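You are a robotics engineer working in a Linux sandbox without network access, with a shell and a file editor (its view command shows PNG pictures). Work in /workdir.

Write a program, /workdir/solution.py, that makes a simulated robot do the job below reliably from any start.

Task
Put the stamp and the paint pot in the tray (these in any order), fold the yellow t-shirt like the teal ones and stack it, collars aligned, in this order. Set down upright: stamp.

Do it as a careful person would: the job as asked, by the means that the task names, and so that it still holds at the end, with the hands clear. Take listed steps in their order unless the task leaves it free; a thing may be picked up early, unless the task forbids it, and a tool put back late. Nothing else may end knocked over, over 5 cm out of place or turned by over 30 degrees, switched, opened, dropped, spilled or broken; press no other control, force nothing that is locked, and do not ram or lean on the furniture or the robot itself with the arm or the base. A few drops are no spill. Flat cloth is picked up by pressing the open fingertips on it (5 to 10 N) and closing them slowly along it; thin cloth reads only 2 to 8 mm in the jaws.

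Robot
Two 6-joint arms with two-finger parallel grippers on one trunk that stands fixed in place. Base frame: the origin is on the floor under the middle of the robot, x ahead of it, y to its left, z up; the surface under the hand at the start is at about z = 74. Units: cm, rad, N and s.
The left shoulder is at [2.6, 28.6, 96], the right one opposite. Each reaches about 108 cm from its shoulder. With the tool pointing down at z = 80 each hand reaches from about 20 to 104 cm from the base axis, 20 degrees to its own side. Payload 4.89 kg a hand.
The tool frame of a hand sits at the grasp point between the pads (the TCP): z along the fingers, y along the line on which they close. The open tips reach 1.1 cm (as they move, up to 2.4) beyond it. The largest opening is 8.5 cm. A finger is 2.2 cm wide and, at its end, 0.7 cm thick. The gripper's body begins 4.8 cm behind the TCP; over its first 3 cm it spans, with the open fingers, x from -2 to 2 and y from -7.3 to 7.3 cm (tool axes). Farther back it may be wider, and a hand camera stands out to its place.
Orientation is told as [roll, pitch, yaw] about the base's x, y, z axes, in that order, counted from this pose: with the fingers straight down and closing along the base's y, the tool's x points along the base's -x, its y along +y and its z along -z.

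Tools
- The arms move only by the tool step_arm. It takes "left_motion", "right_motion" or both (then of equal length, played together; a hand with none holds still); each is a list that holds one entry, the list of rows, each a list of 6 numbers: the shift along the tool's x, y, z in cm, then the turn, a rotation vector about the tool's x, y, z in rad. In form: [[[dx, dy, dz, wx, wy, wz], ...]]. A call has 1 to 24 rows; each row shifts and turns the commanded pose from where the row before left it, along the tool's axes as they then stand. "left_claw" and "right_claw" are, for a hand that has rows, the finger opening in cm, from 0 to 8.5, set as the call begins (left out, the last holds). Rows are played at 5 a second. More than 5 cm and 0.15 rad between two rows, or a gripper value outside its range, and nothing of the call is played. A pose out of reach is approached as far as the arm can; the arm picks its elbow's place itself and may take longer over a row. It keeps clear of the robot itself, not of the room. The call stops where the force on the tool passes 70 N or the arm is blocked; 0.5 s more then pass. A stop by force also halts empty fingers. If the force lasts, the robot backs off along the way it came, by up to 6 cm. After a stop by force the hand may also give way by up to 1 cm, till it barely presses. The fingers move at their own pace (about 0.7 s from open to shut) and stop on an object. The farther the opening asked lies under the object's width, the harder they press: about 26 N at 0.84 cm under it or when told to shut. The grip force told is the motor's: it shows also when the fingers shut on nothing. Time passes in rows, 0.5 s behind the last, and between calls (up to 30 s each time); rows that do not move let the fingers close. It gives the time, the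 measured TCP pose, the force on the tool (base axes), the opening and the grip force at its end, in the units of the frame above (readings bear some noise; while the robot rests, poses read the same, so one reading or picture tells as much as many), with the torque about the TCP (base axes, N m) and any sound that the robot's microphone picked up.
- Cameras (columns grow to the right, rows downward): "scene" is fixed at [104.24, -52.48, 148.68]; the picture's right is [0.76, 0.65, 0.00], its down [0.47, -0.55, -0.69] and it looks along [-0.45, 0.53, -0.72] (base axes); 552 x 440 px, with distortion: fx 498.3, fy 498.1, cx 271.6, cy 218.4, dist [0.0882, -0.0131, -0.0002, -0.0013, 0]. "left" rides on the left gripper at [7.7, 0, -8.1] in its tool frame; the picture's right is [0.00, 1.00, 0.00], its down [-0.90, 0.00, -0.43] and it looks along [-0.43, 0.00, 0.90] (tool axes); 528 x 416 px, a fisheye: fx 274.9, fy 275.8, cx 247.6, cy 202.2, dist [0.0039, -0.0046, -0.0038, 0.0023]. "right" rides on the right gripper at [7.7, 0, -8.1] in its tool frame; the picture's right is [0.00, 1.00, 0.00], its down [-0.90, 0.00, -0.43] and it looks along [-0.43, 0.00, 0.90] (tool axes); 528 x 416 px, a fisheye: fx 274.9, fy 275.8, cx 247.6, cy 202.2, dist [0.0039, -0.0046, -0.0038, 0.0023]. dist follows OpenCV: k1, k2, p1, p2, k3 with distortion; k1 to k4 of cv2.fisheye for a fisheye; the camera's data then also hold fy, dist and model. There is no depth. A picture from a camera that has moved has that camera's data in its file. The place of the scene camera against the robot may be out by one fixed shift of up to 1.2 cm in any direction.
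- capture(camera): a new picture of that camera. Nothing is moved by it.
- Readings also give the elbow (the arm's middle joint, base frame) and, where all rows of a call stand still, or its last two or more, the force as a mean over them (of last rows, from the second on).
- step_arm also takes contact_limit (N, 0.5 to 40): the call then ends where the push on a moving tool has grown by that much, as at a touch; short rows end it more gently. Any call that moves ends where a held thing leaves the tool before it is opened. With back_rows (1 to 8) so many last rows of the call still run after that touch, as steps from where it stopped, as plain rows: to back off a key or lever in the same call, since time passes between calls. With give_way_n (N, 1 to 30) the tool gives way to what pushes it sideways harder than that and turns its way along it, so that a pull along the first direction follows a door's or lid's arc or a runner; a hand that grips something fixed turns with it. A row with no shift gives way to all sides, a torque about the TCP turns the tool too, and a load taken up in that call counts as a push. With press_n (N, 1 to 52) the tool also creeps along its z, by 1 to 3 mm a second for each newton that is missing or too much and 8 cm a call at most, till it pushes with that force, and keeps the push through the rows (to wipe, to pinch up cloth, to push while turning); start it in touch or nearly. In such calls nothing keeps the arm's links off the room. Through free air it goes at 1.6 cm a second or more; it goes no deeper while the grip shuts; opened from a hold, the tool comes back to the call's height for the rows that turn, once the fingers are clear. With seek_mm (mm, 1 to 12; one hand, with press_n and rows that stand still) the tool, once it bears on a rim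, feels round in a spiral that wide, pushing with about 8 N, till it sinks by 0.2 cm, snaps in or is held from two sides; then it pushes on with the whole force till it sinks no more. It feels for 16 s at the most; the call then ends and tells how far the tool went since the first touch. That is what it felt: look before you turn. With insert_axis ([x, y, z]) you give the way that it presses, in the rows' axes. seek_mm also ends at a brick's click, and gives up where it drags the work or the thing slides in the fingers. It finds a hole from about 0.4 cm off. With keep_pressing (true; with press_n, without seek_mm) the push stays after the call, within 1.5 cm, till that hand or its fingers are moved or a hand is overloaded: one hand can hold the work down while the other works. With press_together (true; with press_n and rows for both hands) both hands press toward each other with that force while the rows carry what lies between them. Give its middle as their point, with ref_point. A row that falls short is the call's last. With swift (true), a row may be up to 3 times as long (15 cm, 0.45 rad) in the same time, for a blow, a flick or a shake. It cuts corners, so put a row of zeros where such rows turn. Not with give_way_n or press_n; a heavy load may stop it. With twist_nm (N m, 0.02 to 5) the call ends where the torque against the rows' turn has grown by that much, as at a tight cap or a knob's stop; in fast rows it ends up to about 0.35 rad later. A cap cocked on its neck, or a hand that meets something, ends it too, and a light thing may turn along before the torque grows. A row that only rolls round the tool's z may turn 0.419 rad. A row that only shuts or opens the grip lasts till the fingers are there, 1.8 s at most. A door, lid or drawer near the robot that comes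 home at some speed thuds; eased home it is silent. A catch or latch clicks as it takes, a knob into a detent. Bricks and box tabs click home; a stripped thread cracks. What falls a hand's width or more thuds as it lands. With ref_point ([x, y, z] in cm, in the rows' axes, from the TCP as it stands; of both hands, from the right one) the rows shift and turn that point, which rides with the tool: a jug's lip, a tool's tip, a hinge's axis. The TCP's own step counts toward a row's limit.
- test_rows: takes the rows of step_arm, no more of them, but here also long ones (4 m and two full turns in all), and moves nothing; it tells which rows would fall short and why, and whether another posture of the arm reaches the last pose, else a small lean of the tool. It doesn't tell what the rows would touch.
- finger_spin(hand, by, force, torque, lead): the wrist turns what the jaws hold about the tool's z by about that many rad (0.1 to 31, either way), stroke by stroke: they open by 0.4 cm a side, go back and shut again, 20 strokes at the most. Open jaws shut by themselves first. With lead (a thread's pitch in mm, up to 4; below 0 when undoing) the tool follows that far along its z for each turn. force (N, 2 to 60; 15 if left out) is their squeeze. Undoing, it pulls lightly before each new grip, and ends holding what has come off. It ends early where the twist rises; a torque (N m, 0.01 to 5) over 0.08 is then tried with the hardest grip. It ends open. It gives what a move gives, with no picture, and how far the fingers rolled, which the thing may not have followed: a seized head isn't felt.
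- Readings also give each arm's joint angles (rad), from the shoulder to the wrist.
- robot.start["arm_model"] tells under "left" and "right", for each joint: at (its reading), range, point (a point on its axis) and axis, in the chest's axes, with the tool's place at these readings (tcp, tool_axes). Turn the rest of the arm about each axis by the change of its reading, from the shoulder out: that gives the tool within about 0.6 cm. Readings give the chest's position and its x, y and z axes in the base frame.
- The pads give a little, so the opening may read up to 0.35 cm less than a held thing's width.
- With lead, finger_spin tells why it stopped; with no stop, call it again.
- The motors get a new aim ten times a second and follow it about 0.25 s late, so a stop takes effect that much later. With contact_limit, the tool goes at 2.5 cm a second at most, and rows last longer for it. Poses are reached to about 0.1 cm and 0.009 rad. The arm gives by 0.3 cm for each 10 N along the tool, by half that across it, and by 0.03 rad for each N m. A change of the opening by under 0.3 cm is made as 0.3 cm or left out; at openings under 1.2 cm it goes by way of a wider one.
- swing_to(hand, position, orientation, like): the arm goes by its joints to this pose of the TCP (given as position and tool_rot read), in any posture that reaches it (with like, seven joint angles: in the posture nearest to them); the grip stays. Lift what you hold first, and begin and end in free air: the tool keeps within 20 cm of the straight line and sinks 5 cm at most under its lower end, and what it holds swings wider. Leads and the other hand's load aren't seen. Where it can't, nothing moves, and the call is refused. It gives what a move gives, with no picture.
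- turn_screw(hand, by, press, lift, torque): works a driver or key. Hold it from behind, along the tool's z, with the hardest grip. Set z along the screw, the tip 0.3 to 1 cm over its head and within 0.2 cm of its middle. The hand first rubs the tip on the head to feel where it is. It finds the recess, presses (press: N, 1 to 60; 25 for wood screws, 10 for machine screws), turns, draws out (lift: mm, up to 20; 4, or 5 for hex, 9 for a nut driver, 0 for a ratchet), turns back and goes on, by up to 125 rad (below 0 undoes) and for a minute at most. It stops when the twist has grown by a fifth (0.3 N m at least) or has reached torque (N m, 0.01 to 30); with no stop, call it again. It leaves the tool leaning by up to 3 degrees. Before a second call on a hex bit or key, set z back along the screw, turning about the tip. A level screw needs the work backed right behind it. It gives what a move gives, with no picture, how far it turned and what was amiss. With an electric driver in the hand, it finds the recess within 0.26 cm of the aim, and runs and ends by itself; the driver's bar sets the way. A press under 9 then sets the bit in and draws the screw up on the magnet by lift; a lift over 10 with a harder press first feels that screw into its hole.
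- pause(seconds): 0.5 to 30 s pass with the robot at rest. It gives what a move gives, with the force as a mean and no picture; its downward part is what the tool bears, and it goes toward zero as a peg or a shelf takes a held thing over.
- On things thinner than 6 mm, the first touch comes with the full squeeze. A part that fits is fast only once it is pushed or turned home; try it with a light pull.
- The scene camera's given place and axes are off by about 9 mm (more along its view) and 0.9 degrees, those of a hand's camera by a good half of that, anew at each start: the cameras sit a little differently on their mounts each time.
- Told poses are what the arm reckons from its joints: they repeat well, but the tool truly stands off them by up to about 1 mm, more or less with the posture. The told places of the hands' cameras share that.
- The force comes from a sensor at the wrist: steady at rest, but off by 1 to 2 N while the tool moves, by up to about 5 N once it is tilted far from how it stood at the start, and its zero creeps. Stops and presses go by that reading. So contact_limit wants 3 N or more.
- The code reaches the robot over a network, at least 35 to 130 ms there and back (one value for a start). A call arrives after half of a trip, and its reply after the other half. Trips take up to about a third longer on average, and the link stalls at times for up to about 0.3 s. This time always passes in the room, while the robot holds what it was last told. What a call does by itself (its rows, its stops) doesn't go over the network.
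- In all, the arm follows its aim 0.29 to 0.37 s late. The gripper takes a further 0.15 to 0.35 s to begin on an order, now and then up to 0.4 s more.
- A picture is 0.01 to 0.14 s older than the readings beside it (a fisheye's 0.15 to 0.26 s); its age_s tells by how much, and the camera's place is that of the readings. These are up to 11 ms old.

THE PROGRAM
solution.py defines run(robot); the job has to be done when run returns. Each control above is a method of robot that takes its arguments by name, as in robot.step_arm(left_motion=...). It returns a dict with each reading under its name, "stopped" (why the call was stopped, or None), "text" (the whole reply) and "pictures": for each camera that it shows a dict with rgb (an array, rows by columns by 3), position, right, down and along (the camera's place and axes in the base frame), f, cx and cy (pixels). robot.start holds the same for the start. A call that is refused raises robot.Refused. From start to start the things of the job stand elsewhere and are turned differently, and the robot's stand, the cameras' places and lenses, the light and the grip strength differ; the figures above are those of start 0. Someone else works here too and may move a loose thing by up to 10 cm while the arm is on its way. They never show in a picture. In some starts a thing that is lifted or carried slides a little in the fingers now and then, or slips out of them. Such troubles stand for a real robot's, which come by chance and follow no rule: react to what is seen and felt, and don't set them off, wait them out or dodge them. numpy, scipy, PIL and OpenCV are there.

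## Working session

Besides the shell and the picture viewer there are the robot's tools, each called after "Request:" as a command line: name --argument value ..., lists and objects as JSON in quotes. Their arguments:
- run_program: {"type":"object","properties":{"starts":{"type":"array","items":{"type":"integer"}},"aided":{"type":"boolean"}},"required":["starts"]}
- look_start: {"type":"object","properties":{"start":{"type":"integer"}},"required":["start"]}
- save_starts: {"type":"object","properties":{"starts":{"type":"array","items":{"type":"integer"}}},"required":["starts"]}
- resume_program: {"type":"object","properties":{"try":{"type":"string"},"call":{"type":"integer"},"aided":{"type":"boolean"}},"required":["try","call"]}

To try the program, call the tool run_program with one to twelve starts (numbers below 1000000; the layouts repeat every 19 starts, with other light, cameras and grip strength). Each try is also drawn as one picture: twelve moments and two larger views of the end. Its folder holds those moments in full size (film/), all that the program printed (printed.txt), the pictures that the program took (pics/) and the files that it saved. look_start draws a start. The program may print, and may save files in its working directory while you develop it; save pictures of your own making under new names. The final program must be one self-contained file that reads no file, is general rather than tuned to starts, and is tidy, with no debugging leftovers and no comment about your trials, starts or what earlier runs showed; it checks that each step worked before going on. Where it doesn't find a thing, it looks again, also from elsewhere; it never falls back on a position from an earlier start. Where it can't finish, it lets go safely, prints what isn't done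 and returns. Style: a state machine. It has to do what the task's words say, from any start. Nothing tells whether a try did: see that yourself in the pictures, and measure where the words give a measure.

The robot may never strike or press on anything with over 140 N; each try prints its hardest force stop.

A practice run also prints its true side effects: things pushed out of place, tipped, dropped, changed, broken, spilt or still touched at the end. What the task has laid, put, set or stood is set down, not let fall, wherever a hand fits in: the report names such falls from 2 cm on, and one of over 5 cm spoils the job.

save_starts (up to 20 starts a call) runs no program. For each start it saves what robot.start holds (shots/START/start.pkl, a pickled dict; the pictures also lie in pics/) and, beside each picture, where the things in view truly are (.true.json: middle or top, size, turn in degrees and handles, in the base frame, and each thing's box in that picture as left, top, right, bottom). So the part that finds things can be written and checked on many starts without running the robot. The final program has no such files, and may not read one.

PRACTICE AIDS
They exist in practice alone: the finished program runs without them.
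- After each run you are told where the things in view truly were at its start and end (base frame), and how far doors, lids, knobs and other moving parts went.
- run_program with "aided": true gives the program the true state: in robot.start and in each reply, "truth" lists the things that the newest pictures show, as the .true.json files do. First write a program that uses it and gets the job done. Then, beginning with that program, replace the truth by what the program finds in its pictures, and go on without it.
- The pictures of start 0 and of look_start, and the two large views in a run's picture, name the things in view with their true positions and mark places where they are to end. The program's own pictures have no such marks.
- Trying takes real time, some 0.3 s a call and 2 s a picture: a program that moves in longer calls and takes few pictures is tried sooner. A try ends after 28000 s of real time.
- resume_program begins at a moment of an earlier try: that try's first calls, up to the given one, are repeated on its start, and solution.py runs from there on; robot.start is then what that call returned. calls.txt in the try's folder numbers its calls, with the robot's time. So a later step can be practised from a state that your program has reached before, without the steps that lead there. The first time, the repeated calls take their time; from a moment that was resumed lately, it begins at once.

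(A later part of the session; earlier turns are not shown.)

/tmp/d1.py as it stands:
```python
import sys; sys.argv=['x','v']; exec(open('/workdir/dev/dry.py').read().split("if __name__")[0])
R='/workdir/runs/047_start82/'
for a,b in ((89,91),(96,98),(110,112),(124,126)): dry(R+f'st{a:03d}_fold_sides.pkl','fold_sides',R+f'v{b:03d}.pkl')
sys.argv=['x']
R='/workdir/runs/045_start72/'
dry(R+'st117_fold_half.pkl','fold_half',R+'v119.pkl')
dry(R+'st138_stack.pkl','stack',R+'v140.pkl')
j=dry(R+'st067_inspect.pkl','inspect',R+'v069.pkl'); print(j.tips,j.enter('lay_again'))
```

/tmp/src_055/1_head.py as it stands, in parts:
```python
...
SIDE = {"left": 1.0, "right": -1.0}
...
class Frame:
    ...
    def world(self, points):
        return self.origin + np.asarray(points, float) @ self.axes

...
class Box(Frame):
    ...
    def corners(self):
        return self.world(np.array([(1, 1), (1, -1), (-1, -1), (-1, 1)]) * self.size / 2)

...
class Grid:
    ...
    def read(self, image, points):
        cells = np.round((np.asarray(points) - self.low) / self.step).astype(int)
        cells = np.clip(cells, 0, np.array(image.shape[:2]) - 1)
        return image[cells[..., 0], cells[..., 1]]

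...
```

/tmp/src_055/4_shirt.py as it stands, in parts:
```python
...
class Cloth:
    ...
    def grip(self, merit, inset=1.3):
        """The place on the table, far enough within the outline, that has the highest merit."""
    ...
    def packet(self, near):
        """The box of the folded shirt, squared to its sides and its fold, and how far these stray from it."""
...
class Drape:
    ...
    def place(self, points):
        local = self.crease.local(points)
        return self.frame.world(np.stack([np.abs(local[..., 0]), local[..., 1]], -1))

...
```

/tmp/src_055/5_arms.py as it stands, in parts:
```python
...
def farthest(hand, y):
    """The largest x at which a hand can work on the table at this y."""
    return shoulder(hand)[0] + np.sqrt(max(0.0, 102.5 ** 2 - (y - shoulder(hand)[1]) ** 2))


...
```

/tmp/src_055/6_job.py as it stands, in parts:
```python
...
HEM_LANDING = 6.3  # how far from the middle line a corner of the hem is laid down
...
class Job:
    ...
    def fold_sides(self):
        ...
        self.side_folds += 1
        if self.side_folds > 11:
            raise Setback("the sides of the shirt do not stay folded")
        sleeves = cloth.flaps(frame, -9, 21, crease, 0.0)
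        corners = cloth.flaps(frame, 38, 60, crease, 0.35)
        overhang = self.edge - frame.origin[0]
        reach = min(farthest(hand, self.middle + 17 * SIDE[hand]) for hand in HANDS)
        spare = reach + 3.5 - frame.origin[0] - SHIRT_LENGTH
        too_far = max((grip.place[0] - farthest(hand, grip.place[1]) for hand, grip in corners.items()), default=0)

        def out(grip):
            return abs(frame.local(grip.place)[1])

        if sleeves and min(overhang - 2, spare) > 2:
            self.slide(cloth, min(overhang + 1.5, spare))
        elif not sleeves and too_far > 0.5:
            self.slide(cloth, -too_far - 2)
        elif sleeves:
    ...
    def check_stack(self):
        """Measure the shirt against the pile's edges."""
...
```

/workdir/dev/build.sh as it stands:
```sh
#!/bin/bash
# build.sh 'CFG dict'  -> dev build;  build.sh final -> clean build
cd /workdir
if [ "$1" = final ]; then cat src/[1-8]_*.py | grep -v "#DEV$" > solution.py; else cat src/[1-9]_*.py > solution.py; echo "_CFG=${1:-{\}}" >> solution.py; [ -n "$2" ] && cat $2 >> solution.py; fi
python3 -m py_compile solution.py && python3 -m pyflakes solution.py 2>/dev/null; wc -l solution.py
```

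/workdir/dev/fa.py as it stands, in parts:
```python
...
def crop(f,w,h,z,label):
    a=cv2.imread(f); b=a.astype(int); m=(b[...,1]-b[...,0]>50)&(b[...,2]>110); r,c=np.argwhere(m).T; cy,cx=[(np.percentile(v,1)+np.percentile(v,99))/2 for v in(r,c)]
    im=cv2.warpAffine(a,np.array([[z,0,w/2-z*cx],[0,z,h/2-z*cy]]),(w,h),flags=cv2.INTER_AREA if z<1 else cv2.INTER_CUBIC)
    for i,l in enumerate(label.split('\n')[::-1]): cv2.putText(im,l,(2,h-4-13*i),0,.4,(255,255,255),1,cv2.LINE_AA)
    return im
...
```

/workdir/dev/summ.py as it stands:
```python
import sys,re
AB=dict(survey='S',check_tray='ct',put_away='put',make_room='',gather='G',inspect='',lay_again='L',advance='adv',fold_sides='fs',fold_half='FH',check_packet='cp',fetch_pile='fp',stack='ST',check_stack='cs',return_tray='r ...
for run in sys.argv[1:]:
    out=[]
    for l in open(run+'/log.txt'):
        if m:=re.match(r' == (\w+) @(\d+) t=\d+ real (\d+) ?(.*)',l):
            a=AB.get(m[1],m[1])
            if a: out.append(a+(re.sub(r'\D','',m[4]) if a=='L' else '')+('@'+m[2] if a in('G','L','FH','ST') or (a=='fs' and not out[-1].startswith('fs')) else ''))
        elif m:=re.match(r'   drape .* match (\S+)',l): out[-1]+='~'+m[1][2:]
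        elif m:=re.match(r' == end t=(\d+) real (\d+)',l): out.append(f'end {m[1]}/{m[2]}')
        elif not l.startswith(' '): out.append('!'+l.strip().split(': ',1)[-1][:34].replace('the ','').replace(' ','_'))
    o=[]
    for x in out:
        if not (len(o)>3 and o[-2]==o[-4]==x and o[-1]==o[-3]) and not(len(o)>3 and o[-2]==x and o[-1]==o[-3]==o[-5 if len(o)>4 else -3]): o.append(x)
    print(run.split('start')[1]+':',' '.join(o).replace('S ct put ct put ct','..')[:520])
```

```bash
cd /workdir && sed -i 's/(96,98)/(95,98)/' /tmp/d1.py; python3 /tmp/d1.py 2>&1 | cut -c1-150 | tail -48
```

```text
   l [ 73.6  13.1 121.9] g8.5 r [ 56.  -20.9 106. ] g8.5
   l [92.8 26.  76.9] g3.0 r [93.6 -0.7 76.9] g3.0
   l [92.8 26.  76.9] g3.0 r [93.6 -0.7 76.9] g3.0
   l [95.2 26.  76.8] g3.0 r [96.  -0.6 76.8] g3.0
   l [95.2 26.  79.8] g4.0 r [94.9 -0.6 79.6] g4.0
fold_sides -> fold_sides
   l [ 73.6  13.1 121.9] g8.5 r [ 56.  -20.9 106. ] g8.5
   l [67.3 37.4 76.9] g4.0 r [ 56.  -20.9 106. ] g8.5
   l [67.3 37.4 76.9] g4.0
   l [67.3 37.4 76.9] g0.4
   l [67.3  7.9 77.5] g0.4
   l [67.3  7.9 77.5] g3.0
   l [67.3  6.9 82.1] g3.0
   l [ 56.   47.1 106. ] g3.0 r [ 67.4 -10.   76.9] g4.0
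   r [ 67.4 -10.   76.9] g4.0
   r [ 67.4 -10.   76.9] g0.4
   r [66.1 12.  77.5] g0.4
   r [66.1 12.  77.5] g3.0
   r [66.1 13.  82.1] g3.0
fold_sides -> fold_sides
   l [ 73.6  13.1 121.9] g8.5 r [ 56.  -20.9 106. ] g8.5
   l [ 56.   47.1 106. ] g8.5 r [100.   -1.6  76.9] g4.0
   r [100.   -1.6  76.9] g4.0
   r [100.   -1.6  76.9] g0.4
   r [97.3  6.5 77.5] g0.4
   r [97.3  6.5 77.5] g3.0
   r [95.1  6.7 81.3] g3.0
fold_sides -> fold_sides
   l [ 73.6  13.1 121.9] g8.5 r [ 56.  -20.9 106. ] g8.5
   l [71.5 20.  76.9] g3.0 r [71.9  4.  76.9] g3.0
   l [71.5 20.  76.9] g3.0 r [71.9  4.  76.9] g3.0
   l [65.5 19.8 76.8] g3.0 r [65.9  3.8 76.8] g3.0
   l [65.5 19.8 79.8] g4.0 r [65.9  3.8 79.8] g4.0
fold_sides -> fold_sides
   drift [[-10.0, -10.1, -9.9, -10.2, -10.2, -10.3, -10.4], [10.1, 10.0, 10.1, 10.1, 10.0, 10.2, 10.3]] [[-10.7, -10.7, -10.8, -10.9, -10.9, -11.0, -1
fold_half -> check_packet
   packet [82.2  6.2] [23.3 21.1] 2 size/stray/fill/centre/collar [0.45, 0.46, 0.21, 0.34, 0.16, 0.3]
stack -> check_stack
inspect -> lay_again
(0, 1) inspect
```

```bash
cd /workdir && cat > /tmp/e4.py <<'E'
import sys; sys.path.insert(0,'/workdir/dev'); from ed import Ed
e=Ed('6_job.py')
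e.rep('''        too_far = max((grip.place[0] - farthest(hand, grip.place[1]) for hand, grip in corners.items()), default=0)
''','''        too_far = max((x - min(farthest(hand, y), farthest(hand, frame.world((45, SIDE[hand] * HEM_LANDING))[1]) + 2.5)
                       for hand, ((x, y), _) in corners.items()), default=0)
''')
E
python3 /tmp/e4.py; python3 /tmp/d1.py 2>&1 | cut -c1-100 | grep -- "->\|rror\|setback"; dev/build.sh "{'real':5200}"; rm -rf /tmp/src_055; cp -r src /tmp/src_055
```

```text
fold_sides -> fold_sides
fold_sides -> fold_sides
fold_sides -> fold_sides
fold_sides -> fold_sides
fold_half -> check_packet
stack -> check_stack
inspect -> lay_again
1709 solution.py
```

Request:
run_program --starts '[95,98,99,102,103,104,105,106,108,109,110,113]' --aided true

```text
start 95: the program ran to its end; ended at 446 s after 199 calls; force stops 0; side effects: none; picture: runs/055_start95/film.png
truly, at the start (base frame, cm): stamp middle [85.9, -7.9, 77.1], turned 109.0 degrees; tray top [77.3, 10.6, 74.4], turned -85.0 degrees; paint pot middle [76.7, -4.3, 76.7], turned 123.0 degrees; yellow t-shirt middle [88.8, -23.2, 77.0], its own corners (two of the hem, then the upper outer ends) [[81.1, -21.0, 74.2], [87.6, -26.1, 74.5], [87.4, -31.8, 74.1], [83.5, -14.2, 74.1]], the middle of its top edge [98.7, -25.9, 74.9], 18% lying open; tray middle [77.3, 10.6, 75.1], turned -85.0 degrees; folded teal t-shirt middle [87.2, -50.3, 77.1], turned -60.0 degrees; folded teal t-shirt middle [88.4, -50.4, 75.0], turned -62.0 degrees
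truly, at the end (base frame, cm): stamp middle [81.9, 11.9, 77.5], turned 166.0 degrees; tray top [77.2, 11.5, 74.4], turned -84.0 degrees; paint pot middle [72.8, 11.2, 77.1], turned 124.0 degrees; yellow t-shirt middle [87.6, -50.0, 79.4], its own corners (two of the hem, then the upper outer ends) [[93.8, -41.5, 79.0], [99.3, -51.2, 78.7], [86.6, -46.1, 79.8], [91.1, -52.0, 79.3]], the middle of its top edge [98.2, -44.7, 78.7], 27% lying open; tray middle [77.2, 11.5, 75.1], turned -84.0 degrees
Done.

start 98: the program ran to its end; ended at 429 s after 201 calls; force stops 0; side effects: none; picture: runs/055_start98/film.png
truly, at the start (base frame, cm): stamp middle [71.4, 20.8, 77.1], turned -14.0 degrees; tray top [76.0, 42.0, 74.4], turned -90.0 degrees; paint pot middle [82.2, 19.0, 76.7], turned 34.0 degrees; yellow t-shirt middle [81.6, -7.6, 77.0], its own corners (two of the hem, then the upper outer ends) [[74.0, -4.9, 74.2], [80.3, -10.4, 74.5], [79.8, -16.0, 74.1], [76.8, 1.7, 74.1]], the middle of its top edge [91.3, -10.8, 74.9], 18% lying open; tray middle [76.0, 42.0, 75.1], turned -90.0 degrees; folded teal t-shirt middle [77.5, -34.8, 77.1], turned -77.0 degrees
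truly, at the end (base frame, cm): stamp middle [71.7, 42.6, 77.5], turned -14.0 degrees; tray top [76.0, 42.6, 74.4], turned -90.0 degrees; paint pot middle [80.7, 42.6, 77.1], turned -67.0 degrees; yellow t-shirt middle [77.4, -35.5, 79.4], its own corners (two of the hem, then the upper outer ends) [[84.2, -29.2, 78.9], [88.4, -41.8, 78.6], [78.7, -30.9, 78.7], [80.4, -36.6, 79.8]], the middle of its top edge [89.1, -32.2, 78.3], 27% lying open; tray middle [76.0, 42.6, 75.1], turned -90.0 degrees; folded teal t-shirt middle [77.5, -34.8, 77.1], turned -77.0 degrees; folded teal t-shirt middle [78.9, -34.6, 75.0], turned -79.0 degrees
Done.

start 99: the program ran to its end; ended at 403 s after 197 calls; force stops 0; side effects: none; picture: runs/055_start99/film.png
truly, at the start (base frame, cm): stamp middle [69.2, 35.3, 77.1], turned 154.0 degrees; tray top [76.0, 62.0, 74.4], turned -90.0 degrees; paint pot middle [85.9, 29.3, 76.7], turned -48.0 degrees; yellow t-shirt middle [79.9, 18.0, 77.0], its own corners (two of the hem, then the upper outer ends) [[72.2, 20.3, 74.2], [78.7, 15.2, 74.5], [78.4, 9.5, 74.1], [74.7, 27.1, 74.1]], the middle of its top edge [89.7, 15.2, 74.9], 18% lying open; folded teal t-shirt middle [86.1, -17.2, 77.1], turned -70.0 degrees; tray middle [76.0, 62.0, 75.1], turned -90.0 degrees
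truly, at the end (base frame, cm): stamp middle [71.4, 61.7, 77.5], turned 153.0 degrees; tray top [76.0, 62.0, 74.4], turned -90.0 degrees; paint pot middle [81.0, 61.8, 77.1], turned -91.0 degrees; yellow t-shirt middle [85.5, -16.9, 79.3], its own corners (two of the hem, then the upper outer ends) [[91.8, -9.3, 78.9], [97.0, -20.7, 78.8], [86.8, -12.7, 78.8], [89.1, -18.1, 79.7]], the middle of its top edge [97.0, -13.3, 78.1], 29% lying open; tray middle [76.0, 62.0, 75.1], turned -90.0 degrees; folded teal t-shirt middle [85.7, -17.2, 77.1], turned -72.0 degrees; folded teal t-shirt middle [87.0, -16.5, 75.0], turned -74.0 degrees
Done.

start 102: the program ran to its end; ended at 384 s after 181 calls; force stops 0; side effects: none; picture: runs/055_start102/film.png
truly, at the start (base frame, cm): stamp middle [85.9, -15.2, 77.1], turned 71.0 degrees; tray top [76.0, 22.0, 74.4], turned -90.0 degrees; paint pot middle [71.6, 10.1, 76.7], turned -93.0 degrees; yellow t-shirt middle [83.5, -27.4, 77.0], its own corners (two of the hem, then the upper outer ends) [[75.4, -27.4, 74.2], [83.1, -30.5, 74.5], [84.4, -36.0, 74.1], [75.9, -20.2, 74.1]], the middle of its top edge [93.7, -27.3, 74.9], 18% lying open; tray middle [76.0, 22.0, 75.1], turned -90.0 degrees; folded teal t-shirt middle [73.7, -54.2, 77.1], turned -93.0 degrees; folded teal t-shirt middle [74.6, -55.3, 75.0], turned -96.0 degrees
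truly, at the end (base frame, cm): stamp middle [80.4, 22.8, 77.5], turned 28.0 degrees; tray top [76.1, 22.6, 74.4], turned -90.0 degrees; paint pot middle [71.6, 22.4, 77.1], turned -97.0 degrees; yellow t-shirt middle [72.3, -54.7, 79.3], its own corners (two of the hem, then the upper outer ends) [[82.0, -51.0, 78.9], [81.8, -62.1, 79.6], [74.5, -51.2, 78.8], [74.5, -56.4, 79.0]], the middle of its top edge [83.8, -56.3, 77.8], 28% lying open; folded teal t-shirt middle [71.8, -53.8, 77.1], turned -97.0 degrees; tray middle [76.1, 22.6, 75.1], turned -90.0 degrees; folded teal t-shirt middle [72.6, -54.9, 75.0], turned -99.0 degrees
Done.

start 103: the program ran to its end; ended at 212 s after 144 calls; force stops 0; side effects: none; picture: runs/055_start103/film.png
truly, at the start (base frame, cm): stamp middle [81.9, 0.5, 77.1], turned -34.0 degrees; tray top [76.0, 32.0, 74.4], turned -90.0 degrees; paint pot middle [90.4, 11.4, 76.7], turned -148.0 degrees; yellow t-shirt middle [83.0, -15.1, 77.0], its own corners (two of the hem, then the upper outer ends) [[75.0, -15.7, 74.2], [82.9, -18.1, 74.5], [84.7, -23.5, 74.1], [74.8, -8.5, 74.1]], the middle of its top edge [93.1, -14.1, 74.9], 17% lying open; folded teal t-shirt middle [81.3, -42.0, 77.1], turned -80.0 degrees; folded teal t-shirt middle [82.7, -41.9, 75.0], turned -83.0 degrees
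truly, at the end (base frame, cm): stamp middle [81.9, 0.5, 77.1], turned -34.0 degrees; tray top [75.7, 33.7, 74.4], turned -87.0 degrees; paint pot middle [78.5, 25.9, 76.7], turned -161.0 degrees; yellow t-shirt middle [83.0, -15.1, 77.0], its own corners (two of the hem, then the upper outer ends) [[75.0, -15.7, 74.2], [82.9, -18.1, 74.5], [84.7, -23.5, 74.1], [74.8, -8.5, 74.1]], the middle of its top edge [93.1, -14.1, 74.9], 17% lying open; tray middle [75.7, 33.7, 75.1], turned -87.0 degrees; folded teal t-shirt middle [81.3, -42.0, 77.1], turned -80.0 degrees; folded teal t-shirt middle [82.7, -41.9, 75.0], turned -83.0 degrees
Not done: the stamp is not in the tray; the paint pot is not in the tray; the yellow t-shirt is not folded and stacked neatly

start 104: the program ran to its end; ended at 821 s after 348 calls; force stops 0; side effects: none; picture: runs/055_start104/film.png
truly, at the start (base frame, cm): stamp middle [69.6, -1.1, 77.1], turned -84.0 degrees; tray top [81.0, 32.0, 74.4], turned -90.0 degrees; paint pot middle [84.2, -0.5, 76.7], turned 88.0 degrees; yellow t-shirt middle [90.2, -12.8, 77.0], its own corners (two of the hem, then the upper outer ends) [[83.5, -8.2, 74.2], [88.1, -15.1, 74.5], [86.1, -20.5, 74.1], [88.1, -2.5, 74.1]], the middle of its top edge [98.6, -18.5, 74.9], 17% lying open
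truly, at the end (base frame, cm): stamp middle [76.3, 32.4, 77.5], turned -84.0 degrees; tray top [81.0, 32.5, 74.4], turned -90.0 degrees; paint pot middle [85.7, 32.4, 77.1], turned 131.0 degrees; yellow t-shirt middle [92.5, -44.1, 79.5], its own corners (two of the hem, then the upper outer ends) [[105.3, -40.3, 78.7], [98.3, -52.0, 79.7], [97.9, -41.6, 79.5], [92.8, -48.8, 79.2]], the middle of its top edge [103.7, -48.2, 78.4], 26% lying open; tray middle [81.0, 32.5, 75.1], turned -90.0 degrees
Done.

start 105: the program ran to its end; ended at 359 s after 171 calls; force stops 0; side effects: none; picture: runs/055_start105/film.png
truly, at the start (base frame, cm): stamp middle [69.5, 26.8, 77.1], turned 125.0 degrees; tray top [81.0, 42.0, 74.4], turned -90.0 degrees; paint pot middle [72.9, 13.6, 76.7], turned 120.0 degrees; yellow t-shirt middle [90.2, -7.4, 77.0], its own corners (two of the hem, then the upper outer ends) [[82.7, -4.6, 74.2], [88.8, -10.1, 74.5], [88.2, -15.8, 74.1], [85.6, 2.0, 74.1]], the middle of its top edge [99.8, -10.8, 74.9], 18% lying open
truly, at the end (base frame, cm): stamp middle [85.7, 42.1, 77.5], turned 125.0 degrees; tray top [81.0, 42.0, 74.4], turned -90.0 degrees; paint pot middle [76.4, 42.2, 77.1], turned 120.0 degrees; yellow t-shirt middle [83.6, -36.0, 79.3], its own corners (two of the hem, then the upper outer ends) [[92.8, -30.9, 78.8], [91.4, -45.6, 78.7], [86.8, -31.8, 79.4], [86.6, -41.4, 79.8]], the middle of its top edge [94.9, -37.9, 79.0], 27% lying open; tray middle [81.0, 42.0, 75.1], turned -90.0 degrees; folded teal t-shirt middle [83.7, -35.2, 77.1], turned -101.0 degrees; folded teal t-shirt middle [84.4, -36.5, 75.0], turned -103.0 degrees
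Done.

start 106: the program ran to its end; ended at 1004 s after 402 calls; force stops 0; side effects: tee tray was pushed out of place; market pile was pushed out of place; market pile was pushed out of place; picture: runs/055_start106/film.png
truly, at the start (base frame, cm): stamp middle [92.1, -6.8, 77.1], turned 45.0 degrees; tray top [86.0, 12.0, 74.4], turned -90.0 degrees; paint pot middle [75.9, -8.3, 76.7], turned 167.0 degrees; yellow t-shirt middle [84.3, -36.4, 77.0], its own corners (two of the hem, then the upper outer ends) [[77.4, -32.3, 74.2], [82.5, -38.8, 74.5], [80.9, -44.3, 74.1], [81.4, -26.3, 74.1]], the middle of its top edge [93.2, -41.4, 74.9], 18% lying open; tray middle [86.0, 12.0, 75.1], turned -90.0 degrees
truly, at the end (base frame, cm): stamp middle [91.1, 31.0, 77.5], turned 48.0 degrees; tray top [86.3, 31.6, 74.4], turned -92.0 degrees; paint pot middle [84.8, 34.3, 77.1], turned 163.0 degrees; yellow t-shirt middle [94.0, 0.7, 74.5], its own corners (two of the hem, then the upper outer ends) [[70.7, 19.0, 74.6], [70.9, -15.6, 75.1], [106.0, -25.9, 74.8], [106.7, 27.2, 74.7]], the middle of its top edge [96.2, 0.4, 74.6], 76% lying open; folded teal t-shirt middle [85.3, -35.8, 75.0], turned -103.0 degrees; tray middle [86.3, 31.6, 75.1], turned -92.0 degrees
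Not done: the yellow t-shirt is not folded and stacked neatly; the tray is not back in its place; the pile is not back in its place

start 108: the program ran to its end; ended at 1034 s after 432 calls; force stops 0; side effects: tee tray was pushed out of place; market pile was pushed out of place; picture: runs/055_start108/film.png
truly, at the start (base frame, cm): stamp middle [85.0, 9.2, 77.1], turned -30.0 degrees; tray top [86.0, 32.0, 74.4], turned -90.0 degrees; paint pot middle [76.0, -5.7, 76.7], turned -142.0 degrees; yellow t-shirt middle [92.5, -16.2, 77.0], its own corners (two of the hem, then the upper outer ends) [[85.9, -11.6, 74.2], [90.4, -18.5, 74.5], [88.4, -23.8, 74.1], [90.3, -5.9, 74.1]], the middle of its top edge [100.9, -21.9, 74.9], 18% lying open
truly, at the end (base frame, cm): stamp middle [90.7, 41.3, 77.5], turned -28.0 degrees; tray top [86.1, 41.4, 74.4], turned -90.0 degrees; paint pot middle [81.5, 41.0, 77.1], turned -142.0 degrees; yellow t-shirt middle [86.9, -31.6, 79.4], its own corners (two of the hem, then the upper outer ends) [[97.3, -26.8, 79.0], [95.4, -36.2, 79.4], [84.6, -31.8, 78.9], [90.7, -35.0, 79.7]], the middle of its top edge [98.6, -30.5, 79.1], 28% lying open; folded teal t-shirt middle [86.7, -31.2, 77.1], turned -86.0 degrees; tray middle [86.1, 41.4, 75.1], turned -90.0 degrees; folded teal t-shirt middle [88.2, -31.3, 75.0], turned -88.0 degrees
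Not done: the yellow t-shirt is not folded and stacked neatly; the tray is not back in its place; the pile is not back in its place

start 109: the program ran to its end; ended at 886 s after 384 calls; force stops 0; side effects: none; picture: runs/055_start109/film.png
truly, at the start (base frame, cm): stamp middle [90.9, 16.0, 77.1], turned 140.0 degrees; tray top [86.0, 37.0, 74.4], turned -90.0 degrees; paint pot middle [77.1, 13.4, 76.7], turned -137.0 degrees; yellow t-shirt middle [93.1, -10.1, 77.0], its own corners (two of the hem, then the upper outer ends) [[86.1, -6.2, 74.2], [91.3, -12.6, 74.5], [89.9, -18.1, 74.1], [89.9, -0.1, 74.1]], the middle of its top edge [102.1, -14.9, 74.9], 17% lying open; tray middle [86.0, 37.0, 75.1], turned -90.0 degrees
truly, at the end (base frame, cm): stamp middle [90.7, 37.1, 77.5], turned 140.0 degrees; tray top [86.0, 37.0, 74.4], turned -90.0 degrees; paint pot middle [81.9, 37.1, 77.1], turned -137.0 degrees; yellow t-shirt middle [91.4, -43.8, 79.4], its own corners (two of the hem, then the upper outer ends) [[99.6, -38.7, 78.9], [103.6, -53.6, 78.9], [92.5, -39.8, 78.9], [92.9, -45.1, 79.0]], the middle of its top edge [102.9, -43.9, 78.7], 28% lying open; tray middle [86.0, 37.0, 75.1], turned -90.0 degrees
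Done.

start 110: the program ran to its end; ended at 400 s after 183 calls; force stops 0; side effects: none; picture: runs/055_start110/film.png
truly, at the start (base frame, cm): stamp middle [69.9, 31.3, 77.1], turned -113.0 degrees; tray top [87.7, 22.7, 74.4], turned 13.0 degrees; paint pot middle [71.6, 18.0, 76.7], turned -120.0 degrees; yellow t-shirt middle [88.7, -6.3, 77.0], its own corners (two of the hem, then the upper outer ends) [[82.2, -1.5, 74.2], [86.5, -8.5, 74.5], [84.3, -13.8, 74.1], [86.9, 4.1, 74.1]], the middle of its top edge [96.9, -12.3, 74.9], 18% lying open; tray middle [87.7, 22.7, 75.1], turned 13.0 degrees
truly, at the end (base frame, cm): stamp middle [86.7, 28.0, 77.5], turned -113.0 degrees; tray top [87.7, 23.5, 74.4], turned 13.0 degrees; paint pot middle [89.0, 19.1, 77.1], turned -120.0 degrees; yellow t-shirt middle [81.2, -36.8, 79.4], its own corners (two of the hem, then the upper outer ends) [[86.6, -28.9, 79.0], [93.9, -41.7, 78.7], [81.2, -32.0, 79.2], [85.9, -37.5, 79.5]], the middle of its top edge [92.5, -32.8, 78.3], 28% lying open; folded teal t-shirt middle [81.4, -36.2, 77.1], turned -64.0 degrees; folded teal t-shirt middle [82.7, -36.5, 75.0], turned -67.0 degrees
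Done.

start 113: the program ran to its end; ended at 464 s after 214 calls; force stops 0; side effects: none; picture: runs/055_start113/film.png
truly, at the start (base frame, cm): stamp middle [74.7, 12.2, 77.1], turned -119.0 degrees; tray top [81.0, 37.0, 74.4], turned -90.0 degrees; paint pot middle [81.4, 4.4, 76.7], turned -168.0 degrees; yellow t-shirt middle [88.3, -12.9, 77.0], its own corners (two of the hem, then the upper outer ends) [[80.9, -9.7, 74.2], [86.8, -15.5, 74.5], [85.9, -21.1, 74.1], [84.1, -3.2, 74.1]], the middle of its top edge [97.8, -16.7, 74.9], 18% lying open; tray middle [81.0, 37.0, 75.1], turned -90.0 degrees; folded teal t-shirt middle [85.1, -38.0, 77.1], turned -73.0 degrees
truly, at the end (base frame, cm): stamp middle [76.5, 37.4, 77.5], turned -119.0 degrees; tray top [81.0, 37.3, 74.4], turned -90.0 degrees; paint pot middle [85.8, 37.3, 77.1], turned -110.0 degrees; yellow t-shirt middle [85.0, -37.5, 79.4], its own corners (two of the hem, then the upper outer ends) [[91.4, -28.7, 79.2], [93.0, -40.0, 79.1], [88.4, -36.2, 80.0], [88.1, -40.0, 79.4]], the middle of its top edge [96.2, -35.7, 79.0], 28% lying open; tray middle [81.0, 37.3, 75.1], turned -90.0 degrees; folded teal t-shirt middle [84.8, -37.3, 77.1], turned -72.0 degrees; folded teal t-shirt middle [86.0, -36.8, 75.0], turned -75.0 degrees
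Done.
```

```bash
cd /workdir; python3 dev/summ.py runs/055_*; python3 dev/fa.py a runs/055_*
```

```text
102: S ct put ct ct G@46 L01@73 L32@87 fs@97 fs fs FH@121 cp fp fp ST@142 cs rt rt rp rp ct !Done. end 384/2316
103: S ct put !a_move_was_stopped:_stopped_in_row !a_move_was_stopped:_stopped_in_row ct !tray,_stamp_or_paint_p ct !tray,_stamp_or_paint_p !tray,_stamp_or_paint_p ct !tray,_stamp_or_paint_p ct ct !tray,_stamp_or_paint_p ct !tray,_stamp_or_paint_p !tray,_stamp_or_paint_p ct !tray,_stamp_or_paint_p ct ct !tray,_stamp_or_paint_p ct !tray,_stamp_or_paint_p !tray,_stamp_or_paint_p ct !tray,_stamp_or_paint_p ct !Giving_up_'check_tray'_after_16_at !stamp_is_not_in_tray;_ end 212/316
104: S ct put ct ct G@43 L30@69 L31@79 L01@89 L32@99 fs@109 fs fs fs fs FH@147 cp G@160 L03@192 L01@202 L32@212 fs@222 fs fs fs fs FH@267 cp fp fp fp ST@294 cs rt rt rp rp rp ct !Done. end 821/4456
105: S ct put ct ct G@35 L01@61 L32@71 fs@81 fs fs fs fs FH@119 cp fp fp ST@140 cs rt rp rp ct !Done. end 359/2298
106: S ct put ct ct G@43 L21@69 L31@79 L01@89 L32@99 fs@109 fs fs fs fs FH@159 cp fp fp fp fp ST@192 cs shift_shirt G@225 L01@251 !right_hand_fell_short_of_its_g G@260 !right_hand_fell_short_of_its_g G@263 L01@289 L32@299 fs@309 fs !right_hand_cannot_get_at_c G@326 L32@352 L20@362 L21@372 L31@382 L01@392 !yellow_t-shirt_is_not_folded_a end 1004/5229
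108: S ct put ct ct G@43 L30@69 L20@79 L21@89 L31@99 L01@109 L32@119 fs@129 fs fs fs fs FH@174 cp fp fp fp ST@201 cs shift_shirt G@250 L20@276 L30@286 L20@296 L21@306 G@316 L32@342 fs@352 fs fs fs fs FH@398 cp fp fp ST@419 cs !yellow_t-shirt_is_not_folded_a end 1034/5268
109: S ct put ct ct G@35 L01@61 L32@71 fs@81 fs fs fs fs FH@119 cp fp fp fp ST@146 cs shift_shirt G@187 !no_tip_of_shirt_trails_far_eno G@205 L21@234 L31@244 L01@254 L32@264 fs@274 fs fs fs fs FH@319 cp fp fp ST@340 cs rt rp rp rp ct !Done. end 886/4801
110: S ct put ct ct G@43 L01@69 L32@79 fs@89 fs fs fs fs FH@127 cp fp fp ST@148 cs rt rt rp ct !Done. end 400/2418
113: S ct put ct ct G@43 L21@69 L01@79 L32@89 fs@99 fs fs fs fs FH@152 cp fp fp ST@173 cs rt rt rp rp ct !Done. end 464/2610
95: S ct put ct ct G@43 L21@69 L01@79 L32@89 fs@99 fs fs fs fs FH@137 cp fp fp ST@158 cs rt rt rp rp ct !Done. end 446/2629
98: S ct put ct !a_move_was_stopped:_stopped_in_row ct put ct ct put ct G@76 L01@102 L32@112 fs@122 fs fs fs FH@153 cp fp ST@168 cs rt rt rp ct !Done. end 429/2395
99: S ct put !stamp_touched_down_too_high ct put !stamp_is_not_between_finge ct put ct put G@67 L01@93 L32@103 fs@113 fs fs fs fs FH@151 cp fp ST@166 cs rt rp rp ct !Done. end 403/2391
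```

View /workdir/viz/a.png

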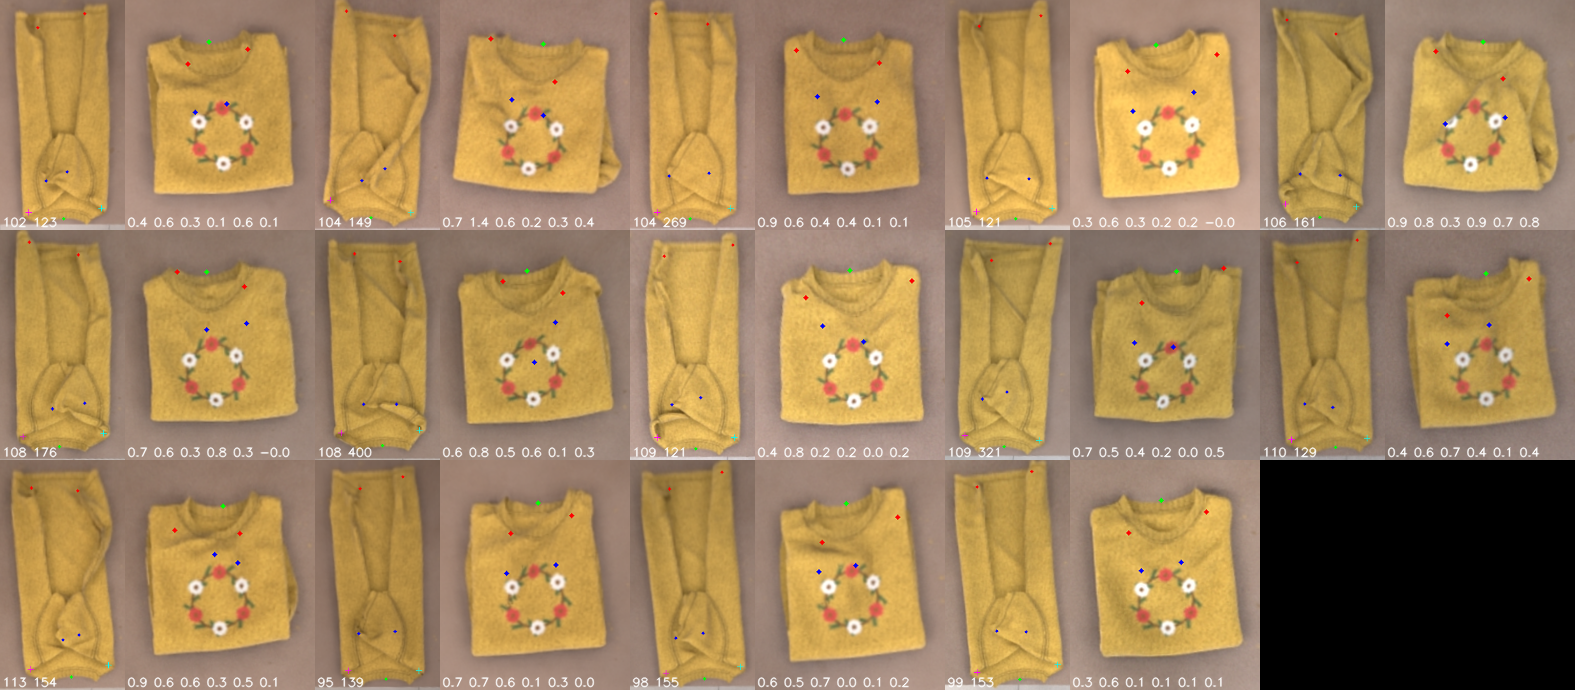

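```bash
cd /workdir && cat > /tmp/st.py <<'E'
import sys,glob,cv2,numpy as np,re; sys.path.insert(0,'/workdir/dev'); from fa import crop
tiles=[]
for run in sys.argv[1:]:
    log=open(run+'/log.txt').read()
    for c in sorted(glob.glob(run+'/c*check_stack.png')):
        m=re.search(re.escape(c.split('/')[-1])+r'.*\n   packet.*?\] (\[.*?\]).*collar (.*)',log)
        tiles.append(crop(c,270,280,1.4,run.split('start')[1]+' '+c.split('/')[-1][1:4]+' '+(m.group(1)+'\n'+' '.join(f'{x:.1f}' for x in eval(m.group(2))) if m else '-')))
while len(tiles)%5: tiles.append(np.zeros_like(tiles[0]))
cv2.imwrite('/workdir/viz/a.png',np.vstack([np.hstack(tiles[i:i+5]) for i in range(0,len(tiles),5)]))
E
python3 /tmp/st.py runs/055_*; for r in 106 108 109 110; do echo "--$r"; sed -n '/== stack/,/== \(shift\|return_tray\)/p' runs/055_start$r/log.txt | grep -v "cloth c\|teal\|truth" | cut -c1-150 | sed -n 3,14p; done
```

```text
--106
   packet [88.3 -7.1] [22.4 21.8] -1 size/stray/fill/centre/collar [0.93, 0.71, 0.35, 1.01, 0.7, 0.79]
  #195 [444 +4.2 r9] l [93.6  3.3 77.1] F[-1.   0.7  1.1] g5.04 r [ 93.3 -17.8  77.7] F[-0.7  0.6 -0.2] g5.04 
  #196 [445 +1.3 r9] l [93.7  3.2 76.8] F[-2.2  1.6  4.2] g5.08 r [ 93.4 -17.5  76.9] F[-0.7  1.1  1.1] g5.04 press_n 
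  #197 [447 +2.1 r18] l [93.6  2.3 76.8] F[-0.7  2.8  6.5] g2.41 r [ 93.5 -16.5  76.8] F[-1.3  0.3  3.5] g2.45 press_n 
  #198 [448 +1.3 r10] l [93.6  2.2 76.8] F[-1.4  2.5  6.6] g2.41 r [ 93.5 -16.5  76.8] F[-2.5 -0.1  6.4] g2.45 press_n 
  #199 [451 +3.0 r32] l [93.6  2.1 77.1] F[-0.6 -0.7  7.9] g0.43 r [ 93.5 -16.4  77. ] F[-0.6  2.1  8. ] g0.5 press_n 
  #200 [454 +2.9 r24] l [93.6  2.1 77.2] F[-0.3  0.7  0.8] g2.52 r [ 93.5 -16.4  77.2] F[-0.7  1.1  0. ] g2.56 
  #201 [456 +1.3 r8] l [93.3  4.7 81. ] F[-1.2  0.8  0. ] g2.52 r [ 93.1 -19.   80.9] F[-0.4  1.1 -1.3] g2.56 
  #202 [458 +2.3 r6] l [93.5  2.6 77.2] F[-1.   0.6  0.7] g5.83 r [ 93.3 -17.   77.1] F[-0.6  0.9 -0.5] g5.83 
  #203 [459 +1.3 r8] l [93.6  2.6 76.8] F[-2.   0.2  2.9] g5.83 r [ 93.3 -16.9  76.7] F[-3.6 -1.3  7.3] g5.98 press_n 
  #204 [461 +1.5 r11] l [93.7  1.6 76.9] F[-1.3  1.9  5.6] g2.27 r [ 93.4 -16.   76.9] F[-0.3 -1.8  4.2] g2.41 press_n 
  #205 [462 +1.3 r11] l [93.7  1.6 76.9] F[-2.   2.1  6.7] g2.27 r [ 93.4 -16.   76.8] F[-3.3 -2.   6.4] g2.41 press_n 
--108
   packet [87.2 -0.1] [22.9 21.7] 4 size/stray/fill/centre/collar [0.69, 0.56, 0.42, 0.77, 0.29, -0.05]
  #204 [470 +4.2 r5] l [91.6 10.7 77.6] F[0.7 0.2 0.4] g5.05 r [ 93.2 -10.1  77.7] F[ 0.2 -0.9  0.6] g5.05 
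  #205 [472 +1.3 r9] l [91.7 10.5 76.8] F[0.7 0.1 0.5] g5.05 r [ 93.2 -10.1  77.2] F[-0.8 -1.9  4.3] g5.05 press_n 
  #206 [474 +2.1 r18] l [91.8  9.5 76.8] F[0.5 1.7 3.4] g2.43 r [93.2 -9.  76.9] F[-0.1 -2.2  2.8] g2.35 press_n 
  #207 [475 +1.4 r11] l [91.8  9.5 76.7] F[0.4 1.7 5.8] g2.43 r [93.1 -8.9 76.8] F[ 0.8 -2.7  4.7] g2.35 press_n 
  #208 [481 +5.7 r70] l [91.8  9.3 77. ] F[ 0.8 -1.9  7.4] g0.65 r [93.1 -8.7 77. ] F[-0.1  1.2  7.8] g0.51 press_n 
  #209 [483 +2.6 r26] r [93.  -8.6 77.2] F[ 0.5 -1.2  0.3] g2.48 
  #210 [485 +1.4 r13] r [ 93.3 -11.4  81.1] F[ 0.3 -0.7 -0.4] g2.48 
  #211 [487 +2.3 r22] r [93.  -9.6 77.3] F[-0.5 -0.8  0.9] g5.81 
  #212 [488 +1.3 r13] r [93.  -9.6 77.1] F[ 1.1 -2.2  3.5] g5.83 press_n 
  #213 [491 +2.2 r24] r [93.  -8.5 76.8] F[ 0.1 -1.8  3.3] g2.43 press_n 
  #214 [493 +2.3 r24] r [93.  -8.4 76.8] F[ 0.2 -1.8  5.9] g2.35 press_n 
--109
   packet [87.1 -0.7] [23.5 21.2] 0 size/stray/fill/centre/collar [0.36, 0.78, 0.41, 0.16, -0.06, 0.17]
  #149 [330 +4.2 r8] l [91.8  9.7 77.4] F[ 0.6 -0.5  1.6] g5.0 r [ 92.2 -10.9  77.7] F[ 0.2 -0.3  0.1] g5.04 
  #150 [331 +1.4 r13] l [91.8  9.6 76.9] F[0.8 0.2 1.8] g5.0 r [ 92.2 -10.8  76.9] F[ 0.3 -1.   0.5] g5.04 press_n 
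  #151 [333 +1.5 r18] l [91.8  8.6 77. ] F[1.  0.8 4.8] g2.4 r [92.2 -9.7 77. ] F[ 0.8 -0.1  2.3] g2.2 press_n 
  #152 [334 +1.5 r17] l [91.8  8.5 76.9] F[1.1 0.5 5.7] g2.4 r [92.2 -9.7 76.9] F[-0.4 -0.7  6.1] g2.24 press_n 
  #153 [337 +2.2 r37] l [91.8  8.4 77. ] F[ 0.3 -2.   7.5] g0.4 r [92.2 -9.5 77.2] F[0.5 3.1 8.7] g0.76 press_n 
  #154 [339 +2.6 r41] l [91.7  8.3 77.2] F[ 0.7 -0.6  1.8] g2.48 
  #155 [341 +1.4 r22] l [91.8 11.  81.2] F[ 0.4 -0.8  0.4] g2.48 
  #156 [343 +2.3 r33] l [91.9  8.9 77.3] F[ 0.2 -0.9  1.5] g5.76 
  #157 [344 +1.4 r17] l [91.9  8.8 77. ] F[ 0.3 -0.4  1.4] g5.76 press_n 
  #158 [346 +1.6 r23] l [92.   7.9 77. ] F[0.3 1.1 4.2] g2.4 press_n 
  #159 [347 +1.5 r26] l [92.   7.8 76.9] F[0.3 0.7 5.3] g2.4 press_n 
--110
   packet [82.3  5.1] [23.7 20.7] 5 size/stray/fill/centre/collar [0.44, 0.6, 0.72, 0.31, 0.06, 0.27]
  #151 [328 +4.0 r7] l [86.4 15.4 77.7] F[0.2 0.2 0.4] g5.0 r [87.9 -4.3 77.7] F[0.6 0.1 0.7] g5.0 
  #152 [330 +1.5 r14] l [86.4 15.2 76.9] F[0.5 0.4 1.1] g5.0 r [87.9 -4.1 76.9] F[ 0.9 -0.5  0.7] g5.0 press_n 
  #153 [331 +1.6 r19] l [86.5 14.2 76.9] F[0.3 1.8 3. ] g2.39 r [87.8 -3.2 76.9] F[ 0.5 -1.6  3.9] g2.39 press_n 
  #154 [333 +1.4 r17] l [86.5 14.2 76.9] F[0.4 2.1 4.7] g2.39 r [87.8 -3.1 76.8] F[ 0.6 -2.6  6. ] g2.44 press_n 
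  #155 [338 +5.8 r91] l [86.6 14.  77.1] F[ 0.1 -1.9  7.7] g0.84 r [87.8 -2.9 77.1] F[0.2 2.3 7.7] g0.76 press_n 
  #156 [344 +5.8 r79] l [ 66.1 -20.9  98.8] F[ 0.1  0.8 -1.3] g0.71 r [ 71.4 -37.5  99.2] F[ 0.1 -0.2 -2.1] g0.69 
  #157 [349 +4.4 r53] l [ 80.4 -26.9  81.2] F[1.7 1.3 3.1] g0.71 r [ 87.4 -43.4  81.5] F[2.1 0.5 0.1] g0.69 
  #158 [351 +2.5 r28] l [ 80.4 -26.9  81.2] F[0. 0. 1.] g2.52 r [ 87.4 -43.4  81.5] F[ 1.9 -0.6 -2.2] g2.48 
  #159 [353 +1.8 r13] l [ 79.1 -24.3  85. ] F[-0.4  0.2 -1.2] g2.52 r [ 88.6 -46.2  85.4] F[ 0.2 -1.2 -3. ] g2.48 
 == check_stack @159 t=353 real 2366 
  #160 [358 +4.7 r3] l [ 56.   40.2 105.8] F[ 0.1 -0.3 -0.1] g2.52 r [ 85.5 -36.4 110.2] F[0.1 0.3 1.2] g8.53 
```

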